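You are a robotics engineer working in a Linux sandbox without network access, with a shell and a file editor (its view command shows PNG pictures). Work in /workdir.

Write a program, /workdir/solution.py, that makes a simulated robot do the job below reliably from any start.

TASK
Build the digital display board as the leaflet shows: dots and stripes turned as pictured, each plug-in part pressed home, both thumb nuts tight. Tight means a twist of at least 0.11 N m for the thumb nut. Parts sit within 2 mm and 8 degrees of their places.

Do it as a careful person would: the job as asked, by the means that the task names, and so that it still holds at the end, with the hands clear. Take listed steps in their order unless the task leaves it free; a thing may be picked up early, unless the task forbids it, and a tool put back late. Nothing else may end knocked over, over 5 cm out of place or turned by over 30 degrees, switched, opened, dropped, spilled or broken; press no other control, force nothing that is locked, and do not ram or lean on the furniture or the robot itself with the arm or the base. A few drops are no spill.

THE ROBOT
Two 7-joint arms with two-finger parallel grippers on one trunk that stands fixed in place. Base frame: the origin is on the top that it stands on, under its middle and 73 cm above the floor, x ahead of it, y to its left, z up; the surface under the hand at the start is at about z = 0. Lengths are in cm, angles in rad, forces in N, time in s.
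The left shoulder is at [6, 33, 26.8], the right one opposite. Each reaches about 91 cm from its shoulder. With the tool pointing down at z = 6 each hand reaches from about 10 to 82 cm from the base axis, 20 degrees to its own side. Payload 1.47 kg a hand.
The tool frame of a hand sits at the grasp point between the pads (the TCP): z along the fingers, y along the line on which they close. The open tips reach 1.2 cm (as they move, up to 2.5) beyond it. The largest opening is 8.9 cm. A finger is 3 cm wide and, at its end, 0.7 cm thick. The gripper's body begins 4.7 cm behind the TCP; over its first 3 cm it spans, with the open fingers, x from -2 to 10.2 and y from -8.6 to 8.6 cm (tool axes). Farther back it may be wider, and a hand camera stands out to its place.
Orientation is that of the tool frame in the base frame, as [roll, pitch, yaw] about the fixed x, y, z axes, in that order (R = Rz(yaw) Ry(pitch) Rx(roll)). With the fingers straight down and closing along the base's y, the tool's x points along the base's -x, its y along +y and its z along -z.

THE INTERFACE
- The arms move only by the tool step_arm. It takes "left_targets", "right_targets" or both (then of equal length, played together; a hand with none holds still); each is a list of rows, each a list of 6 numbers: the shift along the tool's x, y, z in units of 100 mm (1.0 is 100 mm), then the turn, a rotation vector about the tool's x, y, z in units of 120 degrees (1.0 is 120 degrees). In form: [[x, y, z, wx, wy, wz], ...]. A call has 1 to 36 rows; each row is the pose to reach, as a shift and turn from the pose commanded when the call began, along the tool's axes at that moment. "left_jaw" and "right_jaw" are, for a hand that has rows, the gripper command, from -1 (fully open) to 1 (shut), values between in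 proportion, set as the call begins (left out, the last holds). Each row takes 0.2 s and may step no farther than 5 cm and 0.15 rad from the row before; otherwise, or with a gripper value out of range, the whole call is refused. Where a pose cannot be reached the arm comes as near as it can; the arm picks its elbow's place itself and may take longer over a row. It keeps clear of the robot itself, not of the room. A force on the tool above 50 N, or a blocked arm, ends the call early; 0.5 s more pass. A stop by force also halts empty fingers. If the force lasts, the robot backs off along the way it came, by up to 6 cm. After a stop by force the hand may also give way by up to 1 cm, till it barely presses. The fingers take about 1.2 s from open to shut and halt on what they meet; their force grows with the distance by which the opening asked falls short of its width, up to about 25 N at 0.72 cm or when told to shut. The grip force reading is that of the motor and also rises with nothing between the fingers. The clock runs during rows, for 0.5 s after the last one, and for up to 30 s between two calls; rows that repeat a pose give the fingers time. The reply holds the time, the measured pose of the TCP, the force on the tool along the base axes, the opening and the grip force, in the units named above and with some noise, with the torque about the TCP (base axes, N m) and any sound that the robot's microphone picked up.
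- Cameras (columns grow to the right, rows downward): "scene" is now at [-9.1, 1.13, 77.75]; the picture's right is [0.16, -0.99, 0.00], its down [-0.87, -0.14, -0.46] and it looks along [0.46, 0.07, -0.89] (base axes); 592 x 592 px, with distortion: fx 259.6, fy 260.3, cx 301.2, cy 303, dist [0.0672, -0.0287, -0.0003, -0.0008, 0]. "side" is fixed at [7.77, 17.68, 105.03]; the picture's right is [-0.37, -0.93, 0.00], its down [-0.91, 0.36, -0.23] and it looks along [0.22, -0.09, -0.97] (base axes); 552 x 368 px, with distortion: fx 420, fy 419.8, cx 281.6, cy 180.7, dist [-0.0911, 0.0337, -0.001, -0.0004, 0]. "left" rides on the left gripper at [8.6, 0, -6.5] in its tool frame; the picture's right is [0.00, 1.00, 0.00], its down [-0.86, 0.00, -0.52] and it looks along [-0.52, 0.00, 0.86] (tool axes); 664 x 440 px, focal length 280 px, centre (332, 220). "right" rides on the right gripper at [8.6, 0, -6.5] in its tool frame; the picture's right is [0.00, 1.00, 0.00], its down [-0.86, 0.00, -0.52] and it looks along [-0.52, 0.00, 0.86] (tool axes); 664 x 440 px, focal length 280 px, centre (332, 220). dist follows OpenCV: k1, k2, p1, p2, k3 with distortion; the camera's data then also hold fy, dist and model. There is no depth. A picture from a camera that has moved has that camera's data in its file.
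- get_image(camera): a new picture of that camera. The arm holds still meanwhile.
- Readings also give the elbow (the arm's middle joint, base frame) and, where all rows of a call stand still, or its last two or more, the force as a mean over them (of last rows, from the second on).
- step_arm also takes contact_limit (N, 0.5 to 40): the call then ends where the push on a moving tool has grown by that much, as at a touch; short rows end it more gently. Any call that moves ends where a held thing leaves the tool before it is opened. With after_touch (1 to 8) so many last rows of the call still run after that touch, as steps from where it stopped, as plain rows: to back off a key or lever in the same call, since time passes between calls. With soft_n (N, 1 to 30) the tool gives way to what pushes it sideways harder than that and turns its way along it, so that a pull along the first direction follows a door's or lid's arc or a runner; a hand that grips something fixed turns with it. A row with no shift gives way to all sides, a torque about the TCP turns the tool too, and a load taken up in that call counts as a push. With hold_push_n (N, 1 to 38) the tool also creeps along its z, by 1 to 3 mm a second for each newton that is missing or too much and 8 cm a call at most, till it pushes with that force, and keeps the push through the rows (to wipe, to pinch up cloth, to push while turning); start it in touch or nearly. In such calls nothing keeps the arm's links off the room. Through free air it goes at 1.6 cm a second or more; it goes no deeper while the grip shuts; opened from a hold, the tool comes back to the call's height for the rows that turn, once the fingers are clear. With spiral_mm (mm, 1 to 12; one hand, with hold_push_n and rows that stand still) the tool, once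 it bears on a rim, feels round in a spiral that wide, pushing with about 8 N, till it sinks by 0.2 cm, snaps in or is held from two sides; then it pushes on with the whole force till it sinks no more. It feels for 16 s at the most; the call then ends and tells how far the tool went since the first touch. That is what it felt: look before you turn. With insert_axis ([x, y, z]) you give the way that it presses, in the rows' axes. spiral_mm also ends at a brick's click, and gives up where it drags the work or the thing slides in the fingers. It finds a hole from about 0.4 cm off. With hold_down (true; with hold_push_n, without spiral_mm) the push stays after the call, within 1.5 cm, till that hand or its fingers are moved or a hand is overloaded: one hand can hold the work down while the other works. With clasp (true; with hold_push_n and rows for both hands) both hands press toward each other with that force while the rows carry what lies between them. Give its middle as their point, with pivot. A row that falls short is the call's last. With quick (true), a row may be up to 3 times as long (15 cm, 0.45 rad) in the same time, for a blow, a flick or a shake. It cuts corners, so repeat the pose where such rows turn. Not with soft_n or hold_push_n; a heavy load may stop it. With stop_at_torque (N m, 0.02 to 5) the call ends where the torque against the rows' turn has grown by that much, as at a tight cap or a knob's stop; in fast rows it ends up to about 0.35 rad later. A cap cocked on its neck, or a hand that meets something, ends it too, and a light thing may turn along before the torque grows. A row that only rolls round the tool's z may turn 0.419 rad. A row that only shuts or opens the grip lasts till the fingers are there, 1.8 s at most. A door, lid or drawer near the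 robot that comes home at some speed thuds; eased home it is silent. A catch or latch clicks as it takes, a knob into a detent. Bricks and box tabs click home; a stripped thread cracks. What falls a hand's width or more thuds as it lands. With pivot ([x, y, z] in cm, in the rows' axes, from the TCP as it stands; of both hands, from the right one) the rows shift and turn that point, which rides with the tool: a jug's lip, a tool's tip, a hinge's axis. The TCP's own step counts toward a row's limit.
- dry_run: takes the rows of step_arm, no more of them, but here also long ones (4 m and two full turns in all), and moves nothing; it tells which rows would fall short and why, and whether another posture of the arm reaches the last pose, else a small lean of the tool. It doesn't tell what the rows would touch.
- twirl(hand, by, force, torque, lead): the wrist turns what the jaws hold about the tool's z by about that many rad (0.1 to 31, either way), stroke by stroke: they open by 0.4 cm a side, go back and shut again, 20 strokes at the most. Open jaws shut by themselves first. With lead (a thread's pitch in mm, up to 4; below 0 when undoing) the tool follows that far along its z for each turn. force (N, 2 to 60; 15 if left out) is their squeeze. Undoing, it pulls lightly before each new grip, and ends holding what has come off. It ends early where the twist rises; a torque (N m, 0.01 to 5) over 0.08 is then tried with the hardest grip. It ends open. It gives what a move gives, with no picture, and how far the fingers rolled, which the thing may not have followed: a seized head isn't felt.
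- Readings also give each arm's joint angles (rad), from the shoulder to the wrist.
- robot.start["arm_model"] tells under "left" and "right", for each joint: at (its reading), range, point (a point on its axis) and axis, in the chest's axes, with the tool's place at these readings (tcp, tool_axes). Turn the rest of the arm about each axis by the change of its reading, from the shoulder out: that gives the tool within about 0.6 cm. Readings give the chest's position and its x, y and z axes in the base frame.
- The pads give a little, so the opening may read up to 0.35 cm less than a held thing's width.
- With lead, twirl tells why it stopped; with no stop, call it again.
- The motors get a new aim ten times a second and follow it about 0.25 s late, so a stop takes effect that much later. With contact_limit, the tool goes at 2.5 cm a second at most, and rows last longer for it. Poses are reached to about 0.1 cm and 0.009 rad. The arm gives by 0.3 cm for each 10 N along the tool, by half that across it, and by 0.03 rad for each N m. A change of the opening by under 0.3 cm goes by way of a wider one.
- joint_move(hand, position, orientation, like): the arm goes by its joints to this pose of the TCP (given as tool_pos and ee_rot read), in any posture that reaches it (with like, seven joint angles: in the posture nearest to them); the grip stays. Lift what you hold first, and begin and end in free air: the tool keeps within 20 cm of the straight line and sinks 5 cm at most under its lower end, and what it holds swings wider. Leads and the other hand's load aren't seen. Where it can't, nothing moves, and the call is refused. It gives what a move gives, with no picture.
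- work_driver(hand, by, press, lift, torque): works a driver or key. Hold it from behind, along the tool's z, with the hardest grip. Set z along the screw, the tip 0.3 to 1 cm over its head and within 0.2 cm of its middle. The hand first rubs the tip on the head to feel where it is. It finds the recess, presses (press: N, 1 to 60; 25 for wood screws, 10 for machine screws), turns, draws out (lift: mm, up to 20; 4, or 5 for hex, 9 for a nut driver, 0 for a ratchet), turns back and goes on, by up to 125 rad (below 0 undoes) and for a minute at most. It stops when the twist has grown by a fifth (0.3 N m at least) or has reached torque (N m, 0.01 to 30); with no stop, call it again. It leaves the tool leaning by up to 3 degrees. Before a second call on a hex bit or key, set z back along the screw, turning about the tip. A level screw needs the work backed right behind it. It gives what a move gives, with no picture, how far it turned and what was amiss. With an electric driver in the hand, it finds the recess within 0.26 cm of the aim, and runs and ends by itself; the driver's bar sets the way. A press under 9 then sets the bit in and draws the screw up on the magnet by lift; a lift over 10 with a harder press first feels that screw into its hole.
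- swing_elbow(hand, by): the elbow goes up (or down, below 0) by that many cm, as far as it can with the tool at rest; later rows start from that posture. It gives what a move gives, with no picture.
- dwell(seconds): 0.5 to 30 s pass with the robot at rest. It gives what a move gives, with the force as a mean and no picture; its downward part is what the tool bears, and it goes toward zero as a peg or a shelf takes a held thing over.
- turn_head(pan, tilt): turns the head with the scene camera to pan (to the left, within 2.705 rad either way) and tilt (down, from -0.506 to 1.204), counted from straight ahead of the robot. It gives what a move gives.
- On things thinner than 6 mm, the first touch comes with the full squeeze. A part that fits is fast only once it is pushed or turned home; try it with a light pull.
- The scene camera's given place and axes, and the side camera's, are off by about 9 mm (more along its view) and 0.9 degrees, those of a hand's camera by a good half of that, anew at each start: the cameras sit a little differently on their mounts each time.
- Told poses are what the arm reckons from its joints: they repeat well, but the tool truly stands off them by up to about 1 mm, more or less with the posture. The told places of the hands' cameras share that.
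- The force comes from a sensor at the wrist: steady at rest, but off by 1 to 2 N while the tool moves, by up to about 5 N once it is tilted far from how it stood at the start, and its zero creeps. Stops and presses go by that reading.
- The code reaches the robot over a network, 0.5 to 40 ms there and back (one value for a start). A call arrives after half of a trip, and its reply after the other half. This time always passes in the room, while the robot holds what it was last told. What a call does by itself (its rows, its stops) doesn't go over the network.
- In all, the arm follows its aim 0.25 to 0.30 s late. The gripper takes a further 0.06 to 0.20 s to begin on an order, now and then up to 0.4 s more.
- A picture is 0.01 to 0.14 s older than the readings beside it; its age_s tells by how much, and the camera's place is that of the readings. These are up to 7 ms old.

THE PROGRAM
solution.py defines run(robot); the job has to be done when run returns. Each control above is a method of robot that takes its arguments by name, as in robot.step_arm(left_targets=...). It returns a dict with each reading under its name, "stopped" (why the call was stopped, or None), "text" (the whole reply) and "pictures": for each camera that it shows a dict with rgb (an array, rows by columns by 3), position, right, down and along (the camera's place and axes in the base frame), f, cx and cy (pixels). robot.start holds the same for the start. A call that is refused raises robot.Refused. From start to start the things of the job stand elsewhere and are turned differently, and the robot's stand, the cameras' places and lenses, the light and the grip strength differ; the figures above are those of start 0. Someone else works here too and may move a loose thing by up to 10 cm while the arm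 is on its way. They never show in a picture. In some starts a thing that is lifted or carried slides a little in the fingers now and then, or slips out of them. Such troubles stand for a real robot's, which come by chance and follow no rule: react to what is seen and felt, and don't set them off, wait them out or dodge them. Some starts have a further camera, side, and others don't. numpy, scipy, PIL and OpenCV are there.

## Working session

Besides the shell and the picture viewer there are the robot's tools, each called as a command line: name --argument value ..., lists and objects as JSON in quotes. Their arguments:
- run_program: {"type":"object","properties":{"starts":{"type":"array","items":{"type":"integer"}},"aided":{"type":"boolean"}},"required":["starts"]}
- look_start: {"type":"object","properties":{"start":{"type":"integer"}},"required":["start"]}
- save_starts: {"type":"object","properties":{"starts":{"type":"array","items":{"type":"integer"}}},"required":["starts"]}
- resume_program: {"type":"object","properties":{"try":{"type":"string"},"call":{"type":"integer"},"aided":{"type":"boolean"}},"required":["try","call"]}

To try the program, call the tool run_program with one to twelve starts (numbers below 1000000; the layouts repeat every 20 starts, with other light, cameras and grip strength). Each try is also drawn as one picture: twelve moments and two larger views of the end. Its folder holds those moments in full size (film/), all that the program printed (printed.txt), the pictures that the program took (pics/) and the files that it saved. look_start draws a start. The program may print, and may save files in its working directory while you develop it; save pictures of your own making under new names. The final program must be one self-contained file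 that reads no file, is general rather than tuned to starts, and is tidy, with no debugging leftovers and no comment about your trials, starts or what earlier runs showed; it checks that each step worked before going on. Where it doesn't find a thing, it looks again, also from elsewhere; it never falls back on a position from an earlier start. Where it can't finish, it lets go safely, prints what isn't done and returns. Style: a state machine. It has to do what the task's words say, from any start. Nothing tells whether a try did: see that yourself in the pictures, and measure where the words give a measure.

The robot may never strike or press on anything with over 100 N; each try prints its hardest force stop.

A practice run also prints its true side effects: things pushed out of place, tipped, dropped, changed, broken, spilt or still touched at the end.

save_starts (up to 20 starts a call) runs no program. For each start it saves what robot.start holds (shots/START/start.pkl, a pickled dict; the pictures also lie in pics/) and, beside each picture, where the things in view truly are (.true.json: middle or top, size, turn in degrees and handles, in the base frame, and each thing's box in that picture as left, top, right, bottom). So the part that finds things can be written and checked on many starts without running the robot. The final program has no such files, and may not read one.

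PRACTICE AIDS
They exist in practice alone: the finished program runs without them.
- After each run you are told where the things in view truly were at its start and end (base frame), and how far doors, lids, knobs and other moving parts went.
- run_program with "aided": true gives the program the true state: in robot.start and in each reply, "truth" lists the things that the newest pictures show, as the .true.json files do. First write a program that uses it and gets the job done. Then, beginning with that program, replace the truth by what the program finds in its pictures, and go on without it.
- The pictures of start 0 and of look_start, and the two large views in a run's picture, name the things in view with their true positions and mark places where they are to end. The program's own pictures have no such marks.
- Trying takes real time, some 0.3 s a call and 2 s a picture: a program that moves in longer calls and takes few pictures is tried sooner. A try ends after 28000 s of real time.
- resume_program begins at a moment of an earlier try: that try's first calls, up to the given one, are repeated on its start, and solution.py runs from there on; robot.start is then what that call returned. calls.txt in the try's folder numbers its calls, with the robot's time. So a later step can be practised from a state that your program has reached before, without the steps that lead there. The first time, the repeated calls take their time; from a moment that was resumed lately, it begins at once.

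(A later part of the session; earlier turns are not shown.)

```bash
cd /workdir; cat src/i_parts.py
```

```text
# ----------------------------------------------------------------------------
# Finding the parts
# ----------------------------------------------------------------------------

PANE = KINDS["pane"]
SMALL_KINDS = [kind for kind in KINDS.values() if kind is not PANE]
POSSIBLE, BELIEVABLE, SURE = 0.4, 0.7, 1.2


@dataclass(eq=False)
class Part:
    """A part as the pictures show it: `score` tells of its colours, `match` of those per pixel, `share` of its edges."""

    kind: Kind
    pose: np.ndarray
    leaning: bool = False
    score: float = 0.0
    match: float = 0.0
    share: float = 0.0
    inspected: bool = False

    middle = property(lambda self: apply(self.pose, self.kind.middle))
    thing = property(lambda self: (self.kind.shape, self.pose))
    top = property(lambda self: apply(self.pose, self.kind.shape.corners)[:, 2].max())
    belief = property(lambda self: self.match * self.share * self.trust)

    @property
    def trust(self):
        """The cell mirrors the table, so its colours count only as far as its edges bear them out."""
        return np.clip(10 * (self.share - 0.3), 0.05, 2) if self.kind.name == "cell" else 1

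    @property
    def merit(self):
        return self.score * (0.5 + self.share) * min(self.trust, 1) * (0.9 if self.leaning else 1.05 if self.pose[2, 2] > 0.99 else 1)

    def telling_sides(self):
        """For a part on its side, the headings of the faces that tell which way round it lies."""
        if abs(self.pose[2, 2]) > 0.7 or self.kind.flips or (self.kind.spins > 1 and not self.kind.round):
            return []
        return [heading(self.pose[:3, 2]) + 180 * end for end in range(1 + self.kind.round)]

    def flip(self):
        self.pose = self.pose @ self.kind.turned(rot(X, 180))

    def overlaps(self, other):
        points = apply(inv(other.pose) @ self.pose, self.kind.body.skin(0.3)[0])
        return np.mean(other.kind.body.distance(points) < -0.08) > 0.1 or np.linalg.norm(self.middle - other.middle) < 0.4


def misfit(part, place):
    """How far a part's middle is from where it would be at a place, and by how many degrees it is turned from it."""
    kind = part.kind
    turn = min(np.linalg.norm(rotvec((inv(place @ T) @ part.pose)[:3, :3])) for T in kind.same)
    if kind.name == "buzzer" or kind.spins > 2:
        turn = min(turn, np.radians(min(angle_between((place @ T)[:3, 2], part.pose[:3, 2]) for T in kind.same)))
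    return part.middle - apply(place, kind.middle), np.degrees(turn)


class Relief:
    """The height of the things on the table, on a fine grid."""

    STEP, UNIT, CORNER, SIZE = 0.1, 0.025, np.array([-8.0, -68.0]), np.array([800, 1300])

    def __init__(self, things, under=None):
        self.heights = np.zeros(self.SIZE, np.uint8) if under is None else under.heights.copy()
        self.widened = {0: self.heights}
        for shape, T in things:
            for solid in shape.solids:
                if not solid.flat:
                    self._add(apply(T, solid.corners), solid.normals @ T[:3, :3].T, solid.offsets, T[:3, 3])

    def _add(self, corners, normals, offsets, origin):
        cells = (corners[:, :2] - self.CORNER) / self.STEP
        low, high = np.maximum(np.floor(cells.min(0)), 0).astype(int), np.minimum(np.ceil(cells.max(0)) + 1, self.SIZE).astype(int)
        if (high <= low).any():
            return
        mask = np.zeros(high - low, np.uint8)
        cv2.fillConvexPoly(mask, cv2.convexHull(np.round((cells - low)[:, ::-1] * 8).astype(np.int32)), 1, shift=3)
        places = (np.argwhere(mask) + low) * self.STEP + self.CORNER
        up = normals[:, 2] > 0.2
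        tops = (((offsets + normals @ origin)[up] - places @ normals[up, :2].T) / normals[up, 2]).min(1)
        window = self.heights[low[0]:high[0], low[1]:high[1]]
        window[mask > 0] = np.maximum(window[mask > 0], np.round(np.minimum(tops, corners[:, 2].max()) / self.UNIT).clip(0, 255))

    def cells(self, points):
        i, j = (np.clip((points[..., k] - self.CORNER[k]) / self.STEP + 0.5, 0, self.SIZE[k] - 1).astype(np.int32) for k in (0, 1))
        return i * np.int32(self.SIZE[1]) + j

    def over(self, cells, margin):
        """The greatest height within the margin round each cell; the least for a margin below 0."""
        n = round(margin / self.STEP)
        if n not in self.widened:
            brush = cv2.getStructuringElement(cv2.MORPH_ELLIPSE if abs(n) < 7 else cv2.MORPH_RECT, (2 * abs(n) + 1,) * 2)
            self.widened[n] = (cv2.dilate if n > 0 else cv2.erode)(self.heights, brush)
        return self.widened[n].ravel()[cells] * np.float32(self.UNIT)

    def at(self, points, margin=0.0):
        return self.over(self.cells(points), margin)

    def under_balls(self, centres, radii):
        """How far each of the spheres (... x k x 3) is above the things."""
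        cells = self.cells(centres)
        return np.stack([centres[..., k, 2] - np.maximum(self.over(cells[..., k], np.ceil(1.2 * r) / 2) + r, self.over(cells[..., k], np.ceil(r)) + 0.7 * r)
                         for k, r in enumerate(radii)], -1)


def best_views(views, point, radius, count):
    """The views that show the most of what lies round the point."""
    ring = point + np.c_[circle(0, 0, radius, 8), np.zeros(8)]
    worth = np.array([view.sees(ring).mean() ** 2 / np.sum((view.eye[:3, 3] - point) ** 2) for view in views])
    return [views[i] for i in np.argsort(-worth)[:count] if worth[i] >= 0.15 * worth.max()]


def around(things, point, radius):
    return [(shape, T) for shape, T in things if shape.distance(apply(inv(T), point)) < radius]


def lying_poses(kind, rest, point):
    """Poses of a part in one of its rests, round about a point of the surface that bears it."""
    upright = abs(rest[2, 2]) > 0.99
    turns = np.arange(0, 360 if not upright or kind.spins == 1 else 180, 20 if kind.body.radius < 1.6 else 15)
    steps = np.linspace(-0.5, 0.5, 3 if kind.body.radius < 1.3 else 5) * kind.body.radius
    if kind.round and upright:
        turns, steps = range(0, 360 // kind.spins, 90), np.linspace(-0.75, 0.75, 7)
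    poses = np.repeat([pose(point, rot(Z, turn)) @ rest for turn in turns], len(steps) ** 2, 0)
    poses[:, :2, 3] += np.tile([(x, y) for x in steps for y in steps], (len(turns), 1))
    return poses


def lookalikes(kind, T, leaning):
    """The poses in which the part's body fills the same room as at T; unless it leans, only those that rest as T does."""
    turns = range(0, 360 // kind.spins, 15 if kind.round else 180)
    spins = pose(), pose(R=rot(Z, 180))
    flips = [np.eye(3), rot(np.cross(T[2, :3], Z) + 1e-6 * X, 180) @ rot(Z, 180) if kind.round else rot(X, 180)][:2 - kind.flips]
    poses = np.array([T @ kind.turned(flip @ rot(Z, turn)) for turn in turns for flip in flips])
    if leaning:
        return poses
    rolls = kind.round and abs(T[2, 2]) < 0.1
    return poses[[rolls or any(other[2, :3] @ (T @ spin)[2, :3] > 0.98 for spin in spins) for other in poses]]


def play_of(kind, T, leaning, shift, turn):
    """How a part may move from T: a round one that lies on its side may also roll."""
    if leaning:
        return free(shift, turn)
    rolls = kind.round and kind.pins and abs(T[2, 2]) < 0.1
    return np.vstack([level(shift, turn), np.r_[0, 0, 0, turn * T[:3, 2]]])[:3 + bool(rolls)]


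def dot_shows(views, kind, T):
    """How plainly a part's dot shows near where the pose T has it, from 0 to about 5."""
    views = [view for view in views if unit(view.eye[:3, 3] - T[:3, 3]) @ T[:3, 2] > 0.3]
    if not kind.dotted or not views:
        return 0.0
    body, spot = kind.solids[0], kind.solids[-1]
    points = spot.corners.mean(0) + 0.05 * np.stack(np.meshgrid(*[np.arange(-6, 7)] * 2, [0]), -1)[:, :, 0]
    face, paint = (COSTS[look_of(PAINTS.index(solid.paints[-2]), 0.5)] for solid in (body, spot))
    colours = [view.colours.ravel()[view.offsets(view.project(apply(T, points)))] for view in views]
    gains = [(face[bins] - paint[bins]) * (kind.body.distance(points - 0.1 * Z) < 0) for bins in colours]
    return max(0.0, *[cv2.blur(gain, (4, 4)).max() for gain in gains])


def turned_round(views, kind, T):
    """Whether the views show the part's dot at the other end than the pose T has it."""
    return dot_shows(views, kind, T @ kind.turned(rot(Z, 180))) > dot_shows(views, kind, T) + 1


def hole_side(views, part):
    """Above 0 if a cap's hole shows at the end where its pose has it, below 0 if at the other."""
    core = np.vstack([circle(0, 0, radius, 12) for radius in (0.05, 0.11, 0.17)])
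    total = 0.0
    for view in views:
        facing = unit(view.eye[:3, 3] - part.middle) @ part.pose[:3, 2]
        shade, end = np.log(view.smooth[..., 0].ravel() + 15.0), part.kind.size[2] * (facing > 0)
        inner, rim = (shade[view.offsets(view.project(apply(part.pose, np.c_[points, np.full(len(points), end)])))] for points in (core, circle(0, 0, 0.42, 12)))
        total -= facing ** 3 * np.clip(np.median(rim) - np.quantile(inner, 0.2) - 0.3, -0.3, 0.3)
    return total


def weighed(views, kind, T, leaning, share):
    (score,), (area,) = likeness(views, kind.shape, T, min(0.07 * max(1, kind.body.radius / 3), 0.2), shaded=True)
    return Part(kind, T, leaning, score, score / (area + 1), share)


def fitted(views, kind, T, leaning, others):
    """The part that fits the pictures best near the pose T, either resting as in T or leaning on something."""
    play = play_of(kind, T, leaning, 0.2, 0.25 / max(kind.body.radius, 2))
    step = 0.2 * max(1, kind.body.radius / 4)
    T = climb(lambda poses: likeness(views, kind.body, poses, step)[0], T, apply(T, kind.middle), play, 7 if leaning else 4, 64 if leaning else 40)
    T = snug(views, kind.body, T, play / 2, (3, 2.5), others)[0]
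    poses = lookalikes(kind, T, leaning)
    parts = []
    for T in poses[np.argsort(-likeness(views, kind.shape, poses, step / 2.5, shaded=True)[0])[:1 if kind.round else 2]]:
        T, share = snug(views, kind.body, T, play_of(kind, T, leaning, 0.1, 0.1), (2, 1.5), others)
        parts.append(weighed(views, kind, T, leaning, share))
    return max(parts, key=lambda part: part.merit * (1 + 0.1 * dot_shows(views, kind, part.pose)))


def tumbled(views, part):
    """The best of many poses that are turned any way round about a part's middle."""
    moves = np.c_[RANDOM.normal(0, 0.15, (900, 3)), Rotation.random(900, RANDOM).as_rotvec()]
    poses = nudged(part.pose, part.middle, moves)
    return poses[likeness(views, part.kind.body, poses, 0.25)[0].argmax()]


def recognise(views, kinds, point, relief, others):
    """The parts that may explain the pictures round a point."""
    floors = {float(relief.at(point, margin)) for margin in (-0.8, 0, 0.8)}
    starts = []
    for kind in kinds:
        for rest in kind.rests:
            for floor in floors:
                poses = lying_poses(kind, rest, np.r_[point[:2], floor])
                scores = likeness(views[:3], kind.body, poses, 0.3 if kind.body.radius < 1.5 else 0.42)[0]
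                starts.append((scores.max(), kind, poses[scores.argmax()]))
    starts = sorted(starts, key=lambda start: -start[0])[:5]
    starts = [(kind, T) for score, kind, T in starts if score > 0.6 * starts[0][0]]
    parts = [fitted(views, kind, T, False, others) for kind, T in starts]
    best = max(parts, key=lambda part: part.merit, default=None)
    if best and (around(others, best.middle, best.kind.body.radius + 0.7) or best.share < 0.55 < best.belief):
        parts += [fitted(views, kind, T, True, others) for kind, T in starts[:2]]
        best = max(parts, key=lambda part: part.merit)
        if 0.25 < best.belief < 1.5:
            parts.append(fitted(views, best.kind, tumbled(views, best), True, others))
    return parts


def pane_fits(views, T, others):
    """Fits of the pane round about the pose T: flat on the table, and leaning on something."""
    flat = pose(T[:3, 3] * [1, 1, 0], rot(Z, heading(T[:3, 0])))
    raised, play = shifted(flat, 2 * Z), np.vstack([np.diag([0.5, 0.5, 1, 0.06, 0.06, 0.04]), np.r_[0, 0, 0, 0.3 * flat[:3, 0]]])
    raised = climb(lambda poses: likeness(views, PANE.body, poses, 0.5)[0], raised, raised[:3, 3], play, 12, 160)
    return [fitted(views, PANE, flat, False, others), fitted(views, PANE, raised, True, others)]


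def plan_round(centre, length, width):
    return centre * [1, 1, 0] + np.stack(np.meshgrid(np.arange(-length, length, 0.25), np.arange(-width, width, 0.25), [0.0], indexing="ij"), -1)[:, :, 0]


class Table:
    """What is known of the things on the table."""

    def __init__(self, board):
        self.fixtures = {BOARD: board}
        self.loose, self.seated = [], {}
        self.blanks = []  # where a closer look found nothing

    board = property(lambda self: self.fixtures[BOARD])
    parts = property(lambda self: self.loose + [Part(seat.kind, self.board @ place) for seat, place in self.seated.items()])

    def things(self, without=()):
        parts = sorted((part for part in self.parts if part not in without), key=lambda part: part.middle[2])
        return list(self.fixtures.items()) + [part.thing for part in parts]

    def relief(self, without=()):
        return Relief([thing for thing in self.things(without) if thing[0] is not LEAFLET])

    def find_fixtures(self, views):
        for shape, model, headings in ((LEAFLET, LEAFLET, range(-40, 41, 4)), (FOAM, FOAM, range(0, 360, 5)), (RACK, FULL_RACK, range(0, 360, 5))):
            if shape in self.fixtures and self.adjust_fixture(shape, best_views(views, self.fixtures[shape][:3, 3], 6, 4)) > 0.25:
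                continue
            self.fixtures.pop(shape, None)
            for view in views:
                view.expect(self.things())
            T, share = seek(views, model, headings)
            if share > 0.25:
                self.fixtures[shape] = T
        self.fixtures = dict(sorted(self.fixtures.items(), key=lambda item: item[0] is not LEAFLET))

    def adjust_fixture(self, shape, views):
        """Fit a fixture to new pictures, since each arm and posture has its own small error."""
        T = self.fixtures[shape]
        others = [part.thing for part in self.parts if shape.distance(apply(inv(T), part.middle)) < 2]
        T, share = snug(views, shape, lined_up(views, shape, T, 0.45, others), level(0.08, 0.005), (2, 1.5), others)
        if share > 0.3:
            self.fixtures[shape] = T
        return share

    def follow_fixture(self, shape, views):
        """Find a fixture that has been moved."""
        T = self.fixtures.pop(shape)
        for view in views:
            view.expect(list(self.fixtures.items()))
        found, share = seek(views, shape)
        self.fixtures[shape] = found if share > 0.4 else T
        note("follow", share)
        return share > 0.4

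    def map(self, views):
        """Find all the things anew."""
        self.loose = []
        if self.adjust_fixture(BOARD, best_views(views, self.board[:3, 3], 6, 4)) < 0.3:
            self.follow_fixture(BOARD, views)
        self.find_fixtures(views)
        self.find_missing(views, plan_round(self.board[:3, 3], 30, 48))

    def find_missing(self, views, places):
        self.find_at_home(views)
        if not self.count(PANE):
            self.find_pane(views)
        self.find_parts(views, places)
        if self.missing():
            self.find_parts(views, places, keen=True)

    def doubtful(self):
        """The parts not yet seen from close by that may be taken for what they are not."""
        def spare(kind):
            return self.count(kind) > sum(seat.kind is kind for seat in SEATS)

        return sorted((part for part in self.loose if not part.inspected and (part.belief < SURE or spare(part.kind))), key=lambda part: part.belief)

    def unseated(self):
        """The small kinds of which parts may still lie about."""
        return [kind for kind in SMALL_KINDS if any(seat.kind is kind and seat not in self.seated for seat in SEATS)]

    def count(self, kind):
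        return sum(part.kind is kind and part.belief > SURE for part in self.loose) + sum(seat.kind is kind for seat in self.seated)

    def missing(self):
        return [kind for kind in SMALL_KINDS if self.count(kind) < sum(seat.kind is kind for seat in SEATS)]

    def _admit(self, part, keen=False):
        """Take a part into the map. If such a part is missing a fair likeness will do, and with `keen` a poor one."""
        if part.kind in self.missing() or part.kind is PANE:
            credible = part.belief > BELIEVABLE or (keen and (part.belief > POSSIBLE or (part.share > 0.5 and part.match > 0.25)))
        else:
            rivals = [other.belief for other in self.loose if other.kind is part.kind]
            credible = part.belief > SURE and (keen or part.belief > min([2 * SURE] + rivals))
        if not credible or part.share < 0.22 or any(part.overlaps(other) for other in self.parts):
            return False
        self.loose.append(part)
        return True

    def _likeliest(self, parts, upward=Z):
        """The best of the parts that may explain the same pixels. A nut is taken to have its top toward `upward`."""
        missing = self.missing()
        best = max(parts, key=lambda part: part.merit * (1 if part.kind in missing else 0.65))
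        if best.kind.name == "nut" and best.pose[:3, 2] @ upward < 0:
            best.flip()
        return best

    def _expect(self, views, height=0.0):
        """Tell the views of the known things: seated parts below the height count as ground, and all other parts are overlooked."""
        parts = sorted(self.parts, key=lambda part: part.top)
        below = [part for part in parts if part.top < height and part not in self.loose]
        for view in views:
            view.expect([*self.fixtures.items(), *(part.thing for part in below)])
            for part in parts:
                if part not in below:
                    view.overlook(part.kind.shape.solids, part.pose)

    def home_of(self, kind):
        return self.fixtures[RACK] @ HOMES[kind.name]

    def _fits_at_home(self, views, kind):
        T, rack, leaning = self.home_of(kind), [(RACK, self.fixtures[RACK])], kind is not PANE
        return [fitted(views, kind, T, leaning, rack), self._sighting(views, kind, T, level(0.15, 0.03), rack, leaning)]

    def find_at_home(self, views):
        """Look for parts where the rack keeps them."""
        for kind in map(KINDS.get, HOMES):
            if RACK in self.fixtures and not self.count(kind):
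                near = best_views(views, self.home_of(kind)[:3, 3], kind.body.radius / 2, 4)
                self._expect(near)
                self._admit(self._likeliest(self._fits_at_home(near, kind)), keen=kind is not PANE)

    def find_pane(self, views):
        """Look for the pane away from the rack."""
        self._expect(views, np.inf)
        T = seek(views, PANE.body, range(0, 180, 5))[0]
        self._admit(self._likeliest(pane_fits(best_views(views, T[:3, 3], 5, 4), T, around(self.things(), T[:3, 3], 10))))

    def find_parts(self, views, places, keen=False):
        """Add the parts that the views show at the places (n x m x 3), wherever the known things leave pixels unexplained."""
        self._expect(views, np.inf if keen else 0)
        ground = self.relief(without=self.loose)
        points = places + (ground.at(places)[..., None] + 0.65) * Z
        lookups = []
        for view in views:
            at = view.offsets(view.project(points))
            weight = ~view.blocked.ravel()[at] * (20 / np.linalg.norm(points - view.eye[:3, 3], axis=2)) ** 4
            lookups.append((view, at, weight.astype(np.float32)))
        untried = (STAND.distance(points) > 0.6) & (points[..., 0] > 1)
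        seen = sum(weight for *_, weight in lookups) + 0.1
        for _ in range(4 + places.size // 4000):
            kinds = [kind for kind in self.unseated() if kind in self.missing() or not (keen or kind.name == "cell")]
            if not kinds:
                break
            paints = {PAINTS.index(paint) for kind in kinds for solid in kind.solids for paint in solid.paints}
            costs = COSTS[[look_of(paint, upward) for paint in paints for upward in (0, 1)]].min(0)
            odd = sum(weight * np.clip(view.ground.ravel()[at] - costs[view.bins.ravel()[at]], -2, 4) for view, at, weight in lookups)
            odd = cv2.GaussianBlur(odd / seen, (0, 0), 1.3) * untried
            if odd.max() < (0.5 if keen else 1.2):
                break
            point = points.reshape(-1, 3)[odd.argmax()]
            untried &= np.linalg.norm(points - point, axis=2) > 0.8
            found = recognise(best_views(views, point, 1.0, 4), kinds, point, ground, around(self.things(), point, 4))
            part = found and self._likeliest(found)
            if part and (part.belief > SURE or all(np.linalg.norm(part.middle - blank) > 1.2 for blank in self.blanks)) and self._admit(part, keen):
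                for view in views:
                    view.overlook(part.kind.shape.solids, part.pose)

    def review(self, views, part, afresh=False):
        """Fit a known part to new pictures; `afresh` also weighs its other rests. Gives None and forgets it if it's gone."""
        self.loose.remove(part)
        self._expect(views, part.middle[2])
        others = around(self.things(), part.middle, 2 + part.kind.body.radius)
        found = [fitted(views, part.kind, part.pose, part.leaning, others)]
        if part.kind is PANE and (part.leaning or found[0].belief < SURE):
            found += pane_fits(views, part.pose, others)
        elif part.kind is not PANE and (afresh or found[0].belief < SURE):
            ground = self.relief(without=self.loose)
            if RACK in self.fixtures and part.kind.name in HOMES and np.linalg.norm(self.home_of(part.kind)[:3, 3] - part.middle) < 3:
                found += self._fits_at_home(views, part.kind)
            found += recognise(views, [part.kind] if found[0].belief > 1.5 else self.unseated(), part.middle, ground, others)
            if self._likeliest(found).belief < SURE:
                found += recognise(views, self.missing(), part.middle, ground, others)
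        best = self._likeliest(found, part.pose[:3, 2] if part.kind.name == "nut" else Z)
        best.inspected = afresh
        if best.kind.name.endswith(" cap") and hole_side(views, best) < 0:
            best.flip()
        if best.kind.name == "buzzer" and min(best.pose[2, 2], part.pose[2, 2]) > 0.97:  # its pins are hidden
            best.pose = best.pose @ pose(R=rot(Z, heading(part.pose[:3, 0]) - heading(best.pose[:3, 0])))
        note("review", part.kind.name, "->", best.kind.name, best.middle.round(2), f"up {best.pose[2, 2]:.2f} yaw {heading(best.pose[:3, 0]):.0f} m {best.match:.1f} s {best.share:.2f} l {best.leaning:d}",
             "moved", (best.middle - part.middle).round(2))
        if self._admit(best, keen=True):
            return best
        self.blanks += [part.middle] * afresh
        return None

    def _sighting(self, views, kind, T, play, others, leaning=False):
        T, share = snug(views, kind.body, T, play, (4, 3, 2, 1.5), others)
        return weighed(views, kind, T, leaning, share)

    def track(self, part, T, view, earlier):
        """Where a part is that was last seen at T, from a new view and earlier ones; None if it has moved."""
        self.loose.remove(part)
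        self._expect([view], part.middle[2])
        others = around(self.things(), part.middle, 2 + part.kind.body.radius)
        self.loose.append(part)
        seen = self._sighting([view], part.kind, T, level(0.12, 0.02), others)
        note("track", (seen.pose - T)[:3, 3].round(2), f"m {seen.match:.1f} s {seen.share:.2f}")
        if seen.share < (0.25 if seen.match > 0.3 else 0.55) or turned_round([view], part.kind, seen.pose):
            return None
        if earlier:
            return snug([view, *earlier], part.kind.body, seen.pose, np.vstack([level(0.05, 0.02), 0.03 * np.eye(6)[2]]), (2, 1.5), others)[0]
        return seen.pose

    def stripe(self, views, kind, T):
        """The capacitor that stands at about the pose T, turned as the views of its stripe show it."""
        self._expect(views)
        others, play = around(self.things(), T[:3, 3], 3), np.diag([0.06, 0.06, 0.02, 0.015, 0.015, 0.1])
        return max((self._sighting(views, kind, T @ pose(R=rot(Z, turn)), play, others) for turn in [*range(-36, 37, 9), 180]), key=lambda part: part.score)

    def shows(self, views, kind, T):
        """Whether the views show a part of that kind at the pose T."""
        self._expect(views, apply(T, kind.middle)[2])
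        seen = self._sighting(views, kind, T, level(0.06, 0.02), around(self.things(), T[:3, 3], 2 + kind.body.radius))
        note("shows", (seen.pose - T)[:3, 3].round(2), f"m {seen.match:.1f} s {seen.share:.2f}")
        return seen.match > -0.3 and seen.share > 0.45 and np.linalg.norm((seen.pose - T)[:3, 3]) < 0.18
```

```bash
cd /workdir; cat src/j_grasp.py
```

```text
# ----------------------------------------------------------------------------
# Choosing how to hold a part
# ----------------------------------------------------------------------------

WIDE_GAP, TIGHT_GAP, LEAST_GAP = 0.45, 0.22, 0.15
REGRASP, FAIR_COST, MOST_COST = 3.0, 7.5, 12.0
BARE = Relief([])


def finger_points(width, gap):
    """Points over the room that the fingers take up while they shut on a width from a gap on each side."""
    back = np.array([0.2, 0.55, 0.9, 1.3, 1.8, 2.4, 3.0])
    plate = [(x, 0) for x in np.linspace(-1.4, 1.4, 11)] + [(x, z) for x in (-1.58, 1.58) for z in back]
    rib = [(x, z) for x in (-0.8, 0, 0.8) for z in (1.1, 1.9, 2.8)]
    link = [(x, z) for x in (-2, 0, 2) for z in (4.0, 5.2)]
    layers = [(plate, y) for y in np.linspace(0.04, gap + 0.62, 4)] + [(rib, gap + 1), (rib, gap + 1.32), (link, 0.3), (link, gap + 1.6)]
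    return np.float32([(x, side * (width / 2 + y), fingertip(width) - z) for outline, y in layers for x, z in outline for side in (-1, 1)])


def way_out(T):
    """The step, upward and away from a column, by which open fingers at T slide off what is between them."""
    up, away = (way - (way @ T[:3, 1]) * T[:3, 1] for way in (Z, outward(T)))
    return unit(up) + away


def awkwardness(R):
    """What it costs to work with the tool's axes so (... x 3 x 3); infinite if the hand would lie on the table."""
    lean, tilt = np.degrees(np.arctan2(R[..., 2, 0], -R[..., 2, 2])), np.degrees(np.arcsin(np.abs(R[..., 2, 1]).clip(0, 1)))
    cost = np.where(lean > 0, lean / 62, lean / 36) ** 2 + (tilt / 22) ** 2
    return np.where((lean > -39) & (lean < 72) & (tilt < 46), cost, np.inf)


def trespass(room, R, places, opening):
    """What it costs, at each of the places, that the hand nears the room, or its fingers the capsule that the robot guards round a column."""
    gaps = room.distance(places[:, None] + HAND_BALLS[:, :3] @ R.T) - HAND_BALLS[:, 3]
    x, y, z = (places[:, None, None] + (finger_ends(opening, (0.9, 0.37, 0.9)) @ R.T)[:, None] - POSTS[1:]).T
    spare = np.linalg.norm([np.maximum(np.abs(x) - 1.9, 0), y, np.maximum(5.8 - z, 0)], axis=0).min((0, 1)) - 7.95
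    return np.where((gaps.min(1) > HAND_MARGIN) & (spare > -0.05), 8 * np.maximum(0, 0.3 - spare), np.inf)


def crowding(R, places, width, gap, relief, room=None):
    """What it costs that the hand comes near things, with the tool's axes R and the TCP at each of the places."""
    places = np.float32(places)
    cost = np.full(len(places), np.inf)
    balls = HAND_BALLS[:-HAND_TIPS]
    middle = pose(places.mean(0), R)
    room_gap = hand_gap(room, middle) if room else np.inf
    if room_gap < -1.5:
        return cost
    fingers = finger_points(width, gap) @ np.float32(R.T)
    lowest = fingers[np.argsort(fingers[:, 2])[:100:6]]
    if np.linalg.norm(way_out(middle)[:2]) > 0.1:
        fingers = np.vstack([fingers] + [fingers[::3] + np.float32(lift * way_out(middle)) for lift in (0.6, 1.5)])
    toll = trespass(room, R, places, width + 2 * gap) if room_gap < 5 else np.zeros(len(places))
    left = np.flatnonzero((places[:, 2] + lowest[0, 2] > 0) & np.isfinite(toll))
    for points in (lowest, fingers):
        points = places[left, None] + points
        cells = relief.cells(points)
        tops = relief.over(cells, 0.1)
        clear = (points[..., 2] - tops).min(1)
        free_of = (points[..., 2] - tops - 0.07 * (tops > 0)).min(1) > 0
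        left, points, cells, clear = (values[free_of] for values in (left, points, cells, clear))
    near = sum(weight * ((points[..., 2] - relief.over(cells, margin)).min(1) < 0) for margin, weight in ((0.2, 1.0), (0.3, 0.6), (0.5, 0.3)))
    body = relief.under_balls(places[left, None] + balls[:, :3] @ R.T, balls[:, 3]).min(1)
    cost[left] = np.where(body > 0.25, near + 4 * np.maximum(0, 0.2 - clear) + 0.8 * np.maximum(0, 1.3 - body), np.inf)
    return cost + toll


class Grip:
    """One way of turning the hand to a part, with all the places for the pads on it that hold it."""

    def __init__(self, kind, closing, approach, width, face, area):
        self.width = width
        self.axes = np.array([np.cross(closing, approach), closing, approach]).T
        reach = max(11, int(np.max(face @ self.axes[:, 0]) / 0.2))
        aside, deep = np.stack(np.meshgrid(0.2 * np.arange(-reach, reach + 1), np.arange(-1.5, 2.3, 0.1))).reshape(2, -1, 1)
        inside, behind = 1.48 - np.abs(face @ self.axes[:, 0] - aside), deep - 0.12 - face @ approach
        covered = (inside > 0) & (behind > 0) & (inside + behind > 0.15)
        held = area * covered.mean(1)
        keep = (held > min(0.1, 0.4 * area)) & (behind.min(1) < 0.7)
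        covered, aside, deep, held = covered[keep] / covered[keep].sum(1, keepdims=True), aside[keep], deep[keep], held[keep]
        self.places = kind.middle + aside * self.axes[:, 0] + (deep - fingertip(width)) * approach
        self.patches = covered @ face
        self.spans = np.sqrt(np.maximum(covered @ np.sum(face ** 2, 1) - np.sum(self.patches ** 2, 1), 0)) + 0.12
        self.costs = 4 * np.exp(-held / min(0.45, 0.6 * area)) + 0.5 * np.exp(-held / 1.5) + 0.25 * np.abs(aside[:, 0])

    def tool(self, i):
        return pose(self.places[i], self.axes)

    def leverage(self, T):
        """What it costs that a push from above, with the part at T, turns it in the fingers."""
        return (np.linalg.norm(self.patches @ T[:2, :3].T, axis=1) / self.spans) ** 2


def grips_for(kind, roll):
    """All the ways to turn the hand to a part; those across a round one start from `roll` degrees."""
    def spots(half):
        n = max(3, min(round(half / 0.04), 24))
        return (np.arange(n) + 0.5) * 2 * half / n - half

    grips = []
    for turn in range(0, 360 // kind.spins, 15 if kind.round else 90):
        R = rot(Z, turn + roll)
        width, breadth = np.abs(R[:2, :2].T) @ kind.size[:2] if not kind.round else (kind.size[0], 0.35)
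        face = np.array([a * R[:, 1] + z * Z for a in ([0] if kind.round else spots(breadth / 2)) for z in spots(kind.half[2])])
        if width < FULL_OPENING - 2:
            grips += [(R[:, 0], rot(R[:, 0], lean) @ -Z, width, face, breadth * kind.size[2]) for lean in np.arange(0, 360, 7.5)]
    if kind.name == "cell":
        face = np.array([(x, y, 0) for x in spots(1) for y in spots(1) if x * x + y * y < 1])
        grips.append((Z, -Y, kind.size[2], face, np.pi))
    grips += [(-closing, *rest) for closing, *rest in grips if kind.spins == 2]
    if kind.name == "pane":
        return [grip for grip in grips if grip[1][2] < -0.999]
    return grips


def released(poses, cost=0.0):
    """Where a part may be let go so as to end at the poses, and what each of these costs."""
    drops = (0.03, 0.3, 0.6)
    return np.array([shifted(T, drop * Z) for drop in drops for T in poses]), cost + np.repeat([0, 0.9, 1.45], len(poses))


@dataclass
class Move:
    """An arm takes a part from one pose to another with the tool at `hold` in the part's frame."""

    cost: float
    arm: Arm
    hold: np.ndarray
    width: float
    gap: float
    start: np.ndarray
    goal: np.ndarray
    seats: bool = False
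    twists: bool = False
    grabs: bool = False


class Planner:
    """Finds the next move for a loose part."""

    def __init__(self, rig, table, part, relief=None):
        self.rig, self.table, self.kind = rig, table, part.kind
        self.relief = relief or table.relief(without=[part])
        self.pose, self.roll = part.pose, 0.0
        if self.kind.round and abs(part.pose[2, 2]) < 0.97:
            self.roll = wrap(heading(part.pose[2, :2]) - 90, 15)
            if not self.kind.pins:
                self.pose, self.roll = part.pose @ self.kind.turned(rot(Z, self.roll)), 0.0
        self.starts = np.array([self.pose @ T for T in self.kind.same])
        self.ways = grips_for(self.kind, self.roll)
        self.axes = np.array([[np.cross(closing, approach), closing, approach] for closing, approach, *_ in self.ways]).transpose(0, 2, 1)
        self._grips, self._reaches = {}, {}

    def grip(self, i):
        if i not in self._grips:
            self._grips[i] = Grip(self.kind, *self.ways[i])
        return self._grips[i]

    def reach_cost(self, arm, T):
        key = arm, *np.round(T[:3, 3]), *np.round(T[:3, :3], 1).ravel()
        if key not in self._reaches:
            self._reaches[key] = arm.reach_cost(T)
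        return self._reaches[key]

    def _end(self, grip, poses, costs, relief, gaps, among):
        """For one end of a move: (pose, gap) of each way to stand there, and the costs of these for each place of the pads."""
        ends = [(k, gap) for k in np.flatnonzero(costs < costs.min() + 1.5) for gap in gaps]
        rows = np.full((len(ends), len(among)), np.inf)
        for row, (k, gap) in zip(rows, ends):
            row[among] = costs[k] + (gap < gaps[0]) + crowding(poses[k][:3, :3] @ grip.axes, apply(poses[k], grip.places[among]), grip.width,
                                                               gap, relief, None if relief is BARE else self.rig.room)
        return [(poses[k], gap) for k, gap in ends], rows

    def best_move(self, starts, goals, extras=0.0, arms=(None,), limit=MOST_COST, reliefs=(None, None), pushed=False):
        """The cheapest move from one of the starts to one of the goals, or None. Without arms, reach is left out."""
        picks, puts = (awkwardness(np.array(poses)[None, :, :3, :3] @ self.axes[:, None]) for poses in (starts, goals))
        puts = puts + extras
        bounds = picks.min(1) + puts.min(1)
        best = None
        for i in np.argsort(bounds):
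            if bounds[i] + 0.8 > limit:
                break
            grip = self.grip(i)
            among = grip.costs + bounds[i] < limit
            if not among.any():
                continue
            first, first_costs = self._end(grip, starts, picks[i], reliefs[0] or self.relief, (WIDE_GAP, TIGHT_GAP), among)
            first_costs += grip.costs
            among = first_costs.min(0) + puts[i].min() < limit
            if not among.any():
                continue
            last, last_costs = self._end(grip, goals, puts[i], reliefs[1] or self.relief, (TIGHT_GAP,), among)
            last_costs += [grip.leverage(T) if pushed else np.minimum(0.1 * grip.leverage(T), 2) for T, _ in last]
            for arm in arms:
                move = self._reached(arm, grip, (first, last), (first_costs.copy(), last_costs.copy()), reliefs, limit)
                if move:
                    best, limit = move, move.cost - (0.5 if arm else 0.2)
        return best

    def _reached(self, arm, grip, ends, costs, reliefs, limit):
        """The cheapest move with this grip that the arm can make. Reach is worked out only where it may matter."""
        checked = set(), set()
        while True:
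            total = costs[0].min(0) + costs[1].min(0) + (0.4 if arm and arm is not self.rig.busy else 0)
            j = total.argmin()
            if total[j] >= limit:
                return None
            rows = [cost[:, j].argmin() for cost in costs]
            pending = [side for side in (0, 1) if arm and reliefs[side] is not BARE and rows[side] not in checked[side]]
            if not pending:
                (start, gap), (goal, _) = ends[0][rows[0]], ends[1][rows[1]]
                return Move(total[j], arm, grip.tool(j), grip.width, gap, start, goal)
            side = pending[0]
            T = ends[side][rows[side]][0]
            alike = [k for k, (other, _) in enumerate(ends[side]) if np.array_equal(other, T)]
            checked[side].update(alike)
            costs[side][alike] += 0.35 * max(0, self.reach_cost(arm, T @ grip.tool(j)) - 0.8)

    def seat_goals(self, seat):
        """The poses at which the part may be let go at its seat, and what each costs."""
        T = self.table.board @ seat.place
        lifts = [0] + [seat.drop] * bool(seat.drop)
        return [shifted(T, lift * Z) @ same for lift in lifts for same in self.kind.same], np.repeat(2.0 * (np.array(lifts) > 0), len(self.kind.same))

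    def to_seat(self, seat, arms, limit=MOST_COST):
        move = self.best_move(self.starts, *self.seat_goals(seat), arms, limit, pushed=True)
        return move and replace(move, seats=True)

    def rests(self):
        """The firm ways to lie at the origin of a table: for each the poses that are alike, and what its wobble costs."""
        rolls = self.kind.round and self.kind.pins
        for rest, firmness in zip(self.kind.rests, self.kind.firmness):
            if firmness > 0.2:
                turns = range(0, 360 // self.kind.spins, 15) if rolls and abs(rest[2, 2]) < 0.1 else [0]
                for turn in turns:
                    yield [rest @ self.kind.turned(rot(Z, turn - self.roll)) @ T for T in self.kind.same], 0.3 / firmness

    def prospects(self, seat, arms):
        """For each firm rest on a bare table: the cost of all the moves from there to the seat, and the first of them."""
        rests = list(self.rests())
        moves = [self.best_move(poses, *self.seat_goals(seat), arms, reliefs=(BARE, None), pushed=True) for poses, _ in rests]
        costs = [move.cost + wobble if move else np.inf for move, (_, wobble) in zip(moves, rests)]
        for _ in range(2 * (len(rests) < 20 and any(moves))):
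            goals, extras = (np.concatenate(values) for values in zip(*[released(poses, cost) for (poses, _), cost in zip(rests, costs)]))
            for i, (poses, wobble) in enumerate(rests):
                move = self.best_move(poses, goals, extras, limit=min(costs[i] - REGRASP - wobble - 0.1, 3 * MOST_COST), reliefs=(BARE, BARE))
                if move:
                    moves[i], costs[i] = move, move.cost + REGRASP + wobble
        return [(poses, cost, move) for (poses, _), cost, move in zip(rests, costs, moves) if move]

    def free_spots(self, count=6):
        """Bare places on the table with room for a hand, the roomiest and nearest first."""
        board = self.table.board[:3, 3]
        spots = PLAN[::3, ::3].reshape(-1, 3)
        spots = spots[(spots[:, 0] > 13) & (spots[:, 0] < board[0] + 12) & (np.abs(spots[:, 1] - board[1]) < 42)]
        room = sum(self.relief.at(spots, margin) == 0 for margin in (3, 4, 5, 7)) * (self.relief.at(spots, 3) == 0)
        worth = room + np.minimum(self.rig.room.distance(spots + 2 * Z), 16) / 3
        worth -= (np.linalg.norm(spots - self.pose[:3, 3], axis=1) + np.abs(spots[:, 1] - board[1])) / 20
        worth[room == 0] = -np.inf
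        chosen = []
        while len(chosen) < count and np.isfinite(worth.max()):
            chosen.append(spots[worth.argmax()])
            worth[np.linalg.norm(spots - chosen[-1], axis=1) < 9] = -np.inf
        return chosen

    def strain(self, T, width, arms, gap=WIDE_GAP):
        """What it costs the best of the arms to have its tool at T."""
        cost = awkwardness(T[:3, :3])
        cost += crowding(T[:3, :3], [T[:3, 3]], width, gap, self.relief, self.rig.room)[0] if np.isfinite(cost) else 0
        return cost + 0.35 * min(arm.reach_cost(T) for arm in arms) if np.isfinite(cost) else np.inf

    def _placed(self, move, following):
        """A move with its goal put on the best bare spot, or None. It costs more if the following move can't start there."""
        flipped = replace(move, hold=move.hold @ pose(R=rot(Z, 180)))
        moves = [move] + [flipped] * bool(self.strain(move.start @ flipped.hold, move.width, [move.arm], move.gap) < 3)
        fallback, next_arms = None, [following.arm] if following and following.arm else self.rig.arms.values()
        for spot in self.free_spots():
            options = []
            for T in (pose(spot, rot(Z, turn)) for turn in range(0, 360, 30)):
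                costs = [self.strain(T @ move.goal @ move.hold, move.width, [move.arm], TIGHT_GAP) for move in moves]
                if np.isfinite(min(costs)):
                    then = self.strain(T @ following.start @ following.hold, following.width, next_arms) if following else 0
                    options.append((then, min(costs), replace(moves[np.argmin(costs)], goal=T @ move.goal)))
            if options:
                then, _, best = min(options, key=lambda option: min(option[0], 99) + option[1])
                if np.isfinite(then):
                    return best
                if not fallback and np.linalg.norm((best.goal - best.start)[:2, 3]) > 9:
                    fallback = replace(best, cost=best.cost + REGRASP)
        return fallback

    def to_table(self, prospects, arms, limit=np.inf):
        """The best move to a bare spot, with the cost of the moves that follow it."""
        best = None
        for poses, later, following in sorted(prospects, key=lambda prospect: prospect[1]):
            move = self.best_move(self.starts, *released(poses), arms, min(MOST_COST, limit - REGRASP - later), (None, BARE))
            move = move and self._placed(replace(move, cost=move.cost + REGRASP + later), following)
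            if move and move.cost < limit:
                best, limit = move, move.cost - 0.5
        return best

    def next_move(self, seat, arms, fair=FAIR_COST):
        """The move to the seat, or else one that turns or shifts the part first; None if there is neither."""
        direct = self.to_seat(seat, arms)
        if direct and direct.cost < fair:
            return direct
        return self.to_table(self.prospects(seat, arms), arms, direct.cost + 2 if direct else np.inf) or direct

    def aside(self, arms):
        """A move that takes the part out of the way."""
        return self.to_table([(poses, wobble, None) for poses, wobble in self.rests()], arms)

    def _first_reached(self, options, arms):
        """Of moves that have no arm yet, the cheapest that one of the arms can make, or None."""
        for move in sorted((move for move in options if np.isfinite(move.cost)), key=lambda move: move.cost)[:40]:
            costs = [arm.reach_cost(move.start @ move.hold, move.goal @ move.hold) for arm in arms]
            if np.isfinite(min(costs)):
                return replace(move, arm=arms[np.argmin(costs)])
        return None

    def grab(self, arms):
        """A move that takes hold of the part in any way that there is room for, only to get it out; or None."""
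        skin, options = apply(self.pose, np.vstack([self.kind.shape.skin(0.15)[0], self.kind.shape.corners])), []
        for R in (downward(heading(self.pose[:3, 0]) + turn, lean) for turn, lean in product(range(0, 360, 15), (0, 20, 40, 60))):
            x, y, z = np.float32(skin @ R).T
            if np.ptp(y) > FULL_OPENING - 3:
                continue
            spans = np.arange(x.min() - 1.2, x.max() + 1.3, 0.3), z.min() + np.arange(0.25, min(np.ptp(z) + 0.4, 3), 0.15)
            aside, deep = np.stack(np.meshgrid(*spans)).reshape(2, -1, 1)
            covered, width, middle = (np.abs(x - aside) < 1.48) & (z < deep - 0.12), float(np.ptp(y)), (y.min() + y.max()) / 2
            firm = np.all([(covered & (side * (y - middle) > 0.47 * width)).any(1) for side in (-1, 1)], axis=0)
            if firm.any():
                places = np.c_[aside, np.full(len(aside), middle), deep - fingertip(width)][firm] @ R.T
                costs = crowding(R, places, width, LEAST_GAP, self.relief, self.rig.room) + 6 * np.exp(-5 * covered[firm].mean(1))
                hold = inv(self.pose) @ pose(places[costs.argmin()], R)
                options.append(Move(costs.min() + awkwardness(R), None, hold, width, LEAST_GAP, self.pose, self.pose, grabs=True))
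        return self._first_reached(options, arms)

    def _slides(self):
        """The straight ways on which the part can slide or roll, with how hemmed in it is at their ends; the best first."""
        skin, slides = apply(self.pose, self.kind.shape.skin(0.3)[0]), []
        free = skin[self.relief.at(skin, -0.1) < skin[:, 2] + 0.15]
        for way in (rot(Z, turn) @ X for turn in np.arange(0, 360, 7.5)):
            rolls = self.kind.round and abs(self.pose[2, 2]) < 0.3 and abs(self.pose[:3, 2] @ way) < 0.95
            for length in np.arange(0.5, 1.1 if rolls else 6.1, 0.5):
                if (self.relief.at(free + length * way, -0.1) > free[:, 2] + 0.15).any():
                    break
                if length in (1, 2, 3, 6):
                    hemmed = sum(np.mean(self.relief.at(skin + length * way, margin) > skin[:, 2].min() + 0.2) for margin in (0.5, 1, 2, 3))
                    hemmed -= min(self.rig.room.distance(skin.mean(0) + length * way), 16) / 4
                    slides.append((4 * hemmed + 0.5 * abs(length - 3), length * way))
        return sorted(slides, key=lambda slide: slide[0])

    def drag(self, arms, slants=((0, 0),)):
        """A move in which shut fingertips, at one of the slants (lean, tilt), bear on the part and draw it toward the open; or None."""
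        corners, slides, options = apply(self.pose, self.kind.body.corners), self._slides()[:24], []
        top = corners[corners[:, 2] > corners[:, 2].max() - 0.05]
        offsets = np.array([(a, b, 0) for a in (0, -0.5, 0.5, -1, 1) for b in (0, -0.5, 0.5, -1, 1)])
        for side, (lean, tilt) in product(range(0, 360, 15), slants):
            R, axes = downward(side, lean) @ rot(X, tilt), downward(side)
            tips = finger_ends(0, (0.23, 0.08, 0)) @ R.T
            tips = tips[tips[:, 2] < tips[:, 2].min() + 0.02]
            places = top.mean(0) - tips.mean(0) + offsets * (0.35 * np.ptp(tips @ axes, axis=0) + 0.25 * np.ptp(top @ axes, axis=0)) @ axes.T
            costs = crowding(R, places, 0, 0, self.relief, self.rig.room) + 1.5 * np.linalg.norm(offsets, axis=1)
            places, costs = places[np.isfinite(costs)], costs[np.isfinite(costs)]
            for hemmed, shift in slides if len(places) else ():
                along = places + np.linspace(0, shift, 2 + int(np.linalg.norm(shift) / 1.6))[1:, None]
                totals = costs + crowding(R, along.reshape(-1, 3), 0, 0, self.relief, self.rig.room).reshape(len(along), -1).max(0)
                hold = inv(self.pose) @ pose(places[totals.argmin()], R)
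                options.append(Move(totals.min() + hemmed, None, hold, 0, 0, self.pose, shifted(self.pose, shift)))
        return self._first_reached(options, arms)

    def last_resort(self, arms):
        """A move that frees a part which no proper grip gets at, or None."""
        return self.grab(arms) or self.drag(arms) or self.drag(arms, [(0, -15), (0, 15), (30, -15), (30, 0), (30, 15)])

    def carry_on(self, move, seat):
        """The move with a new goal that suits the way the part now sits in the hand, or None.

        The goal is the seat; without one, a bare spot or the place that the part came from.
        """
        if seat:
            choices = [self.seat_goals(seat)]
        else:
            rests = [(T, wobble) for poses, wobble in self.rests() for T in poses] + [(T, 9) for T in self.kind.rests]
            rest = min(rests, key=lambda rest: rest[1] + awkwardness((rest[0] @ move.hold)[:3, :3]))[0]
            choices = [([pose(spot, rot(Z, turn)) @ rest for turn in range(0, 360, 45)], np.zeros(8)) for spot in self.free_spots()]
            choices.insert(0 if self.kind.name in HOMES else len(choices), ([move.start], [0]))
        for goals, extras in choices:
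            costs = [extra + self.strain(shifted(T @ move.hold, 0.15 * Z), move.width, [move.arm], TIGHT_GAP) for T, extra in zip(goals, extras)]
            if np.isfinite(min(costs)):
                return replace(move, goal=goals[np.argmin(costs)], seats=bool(seat))
        return None
```

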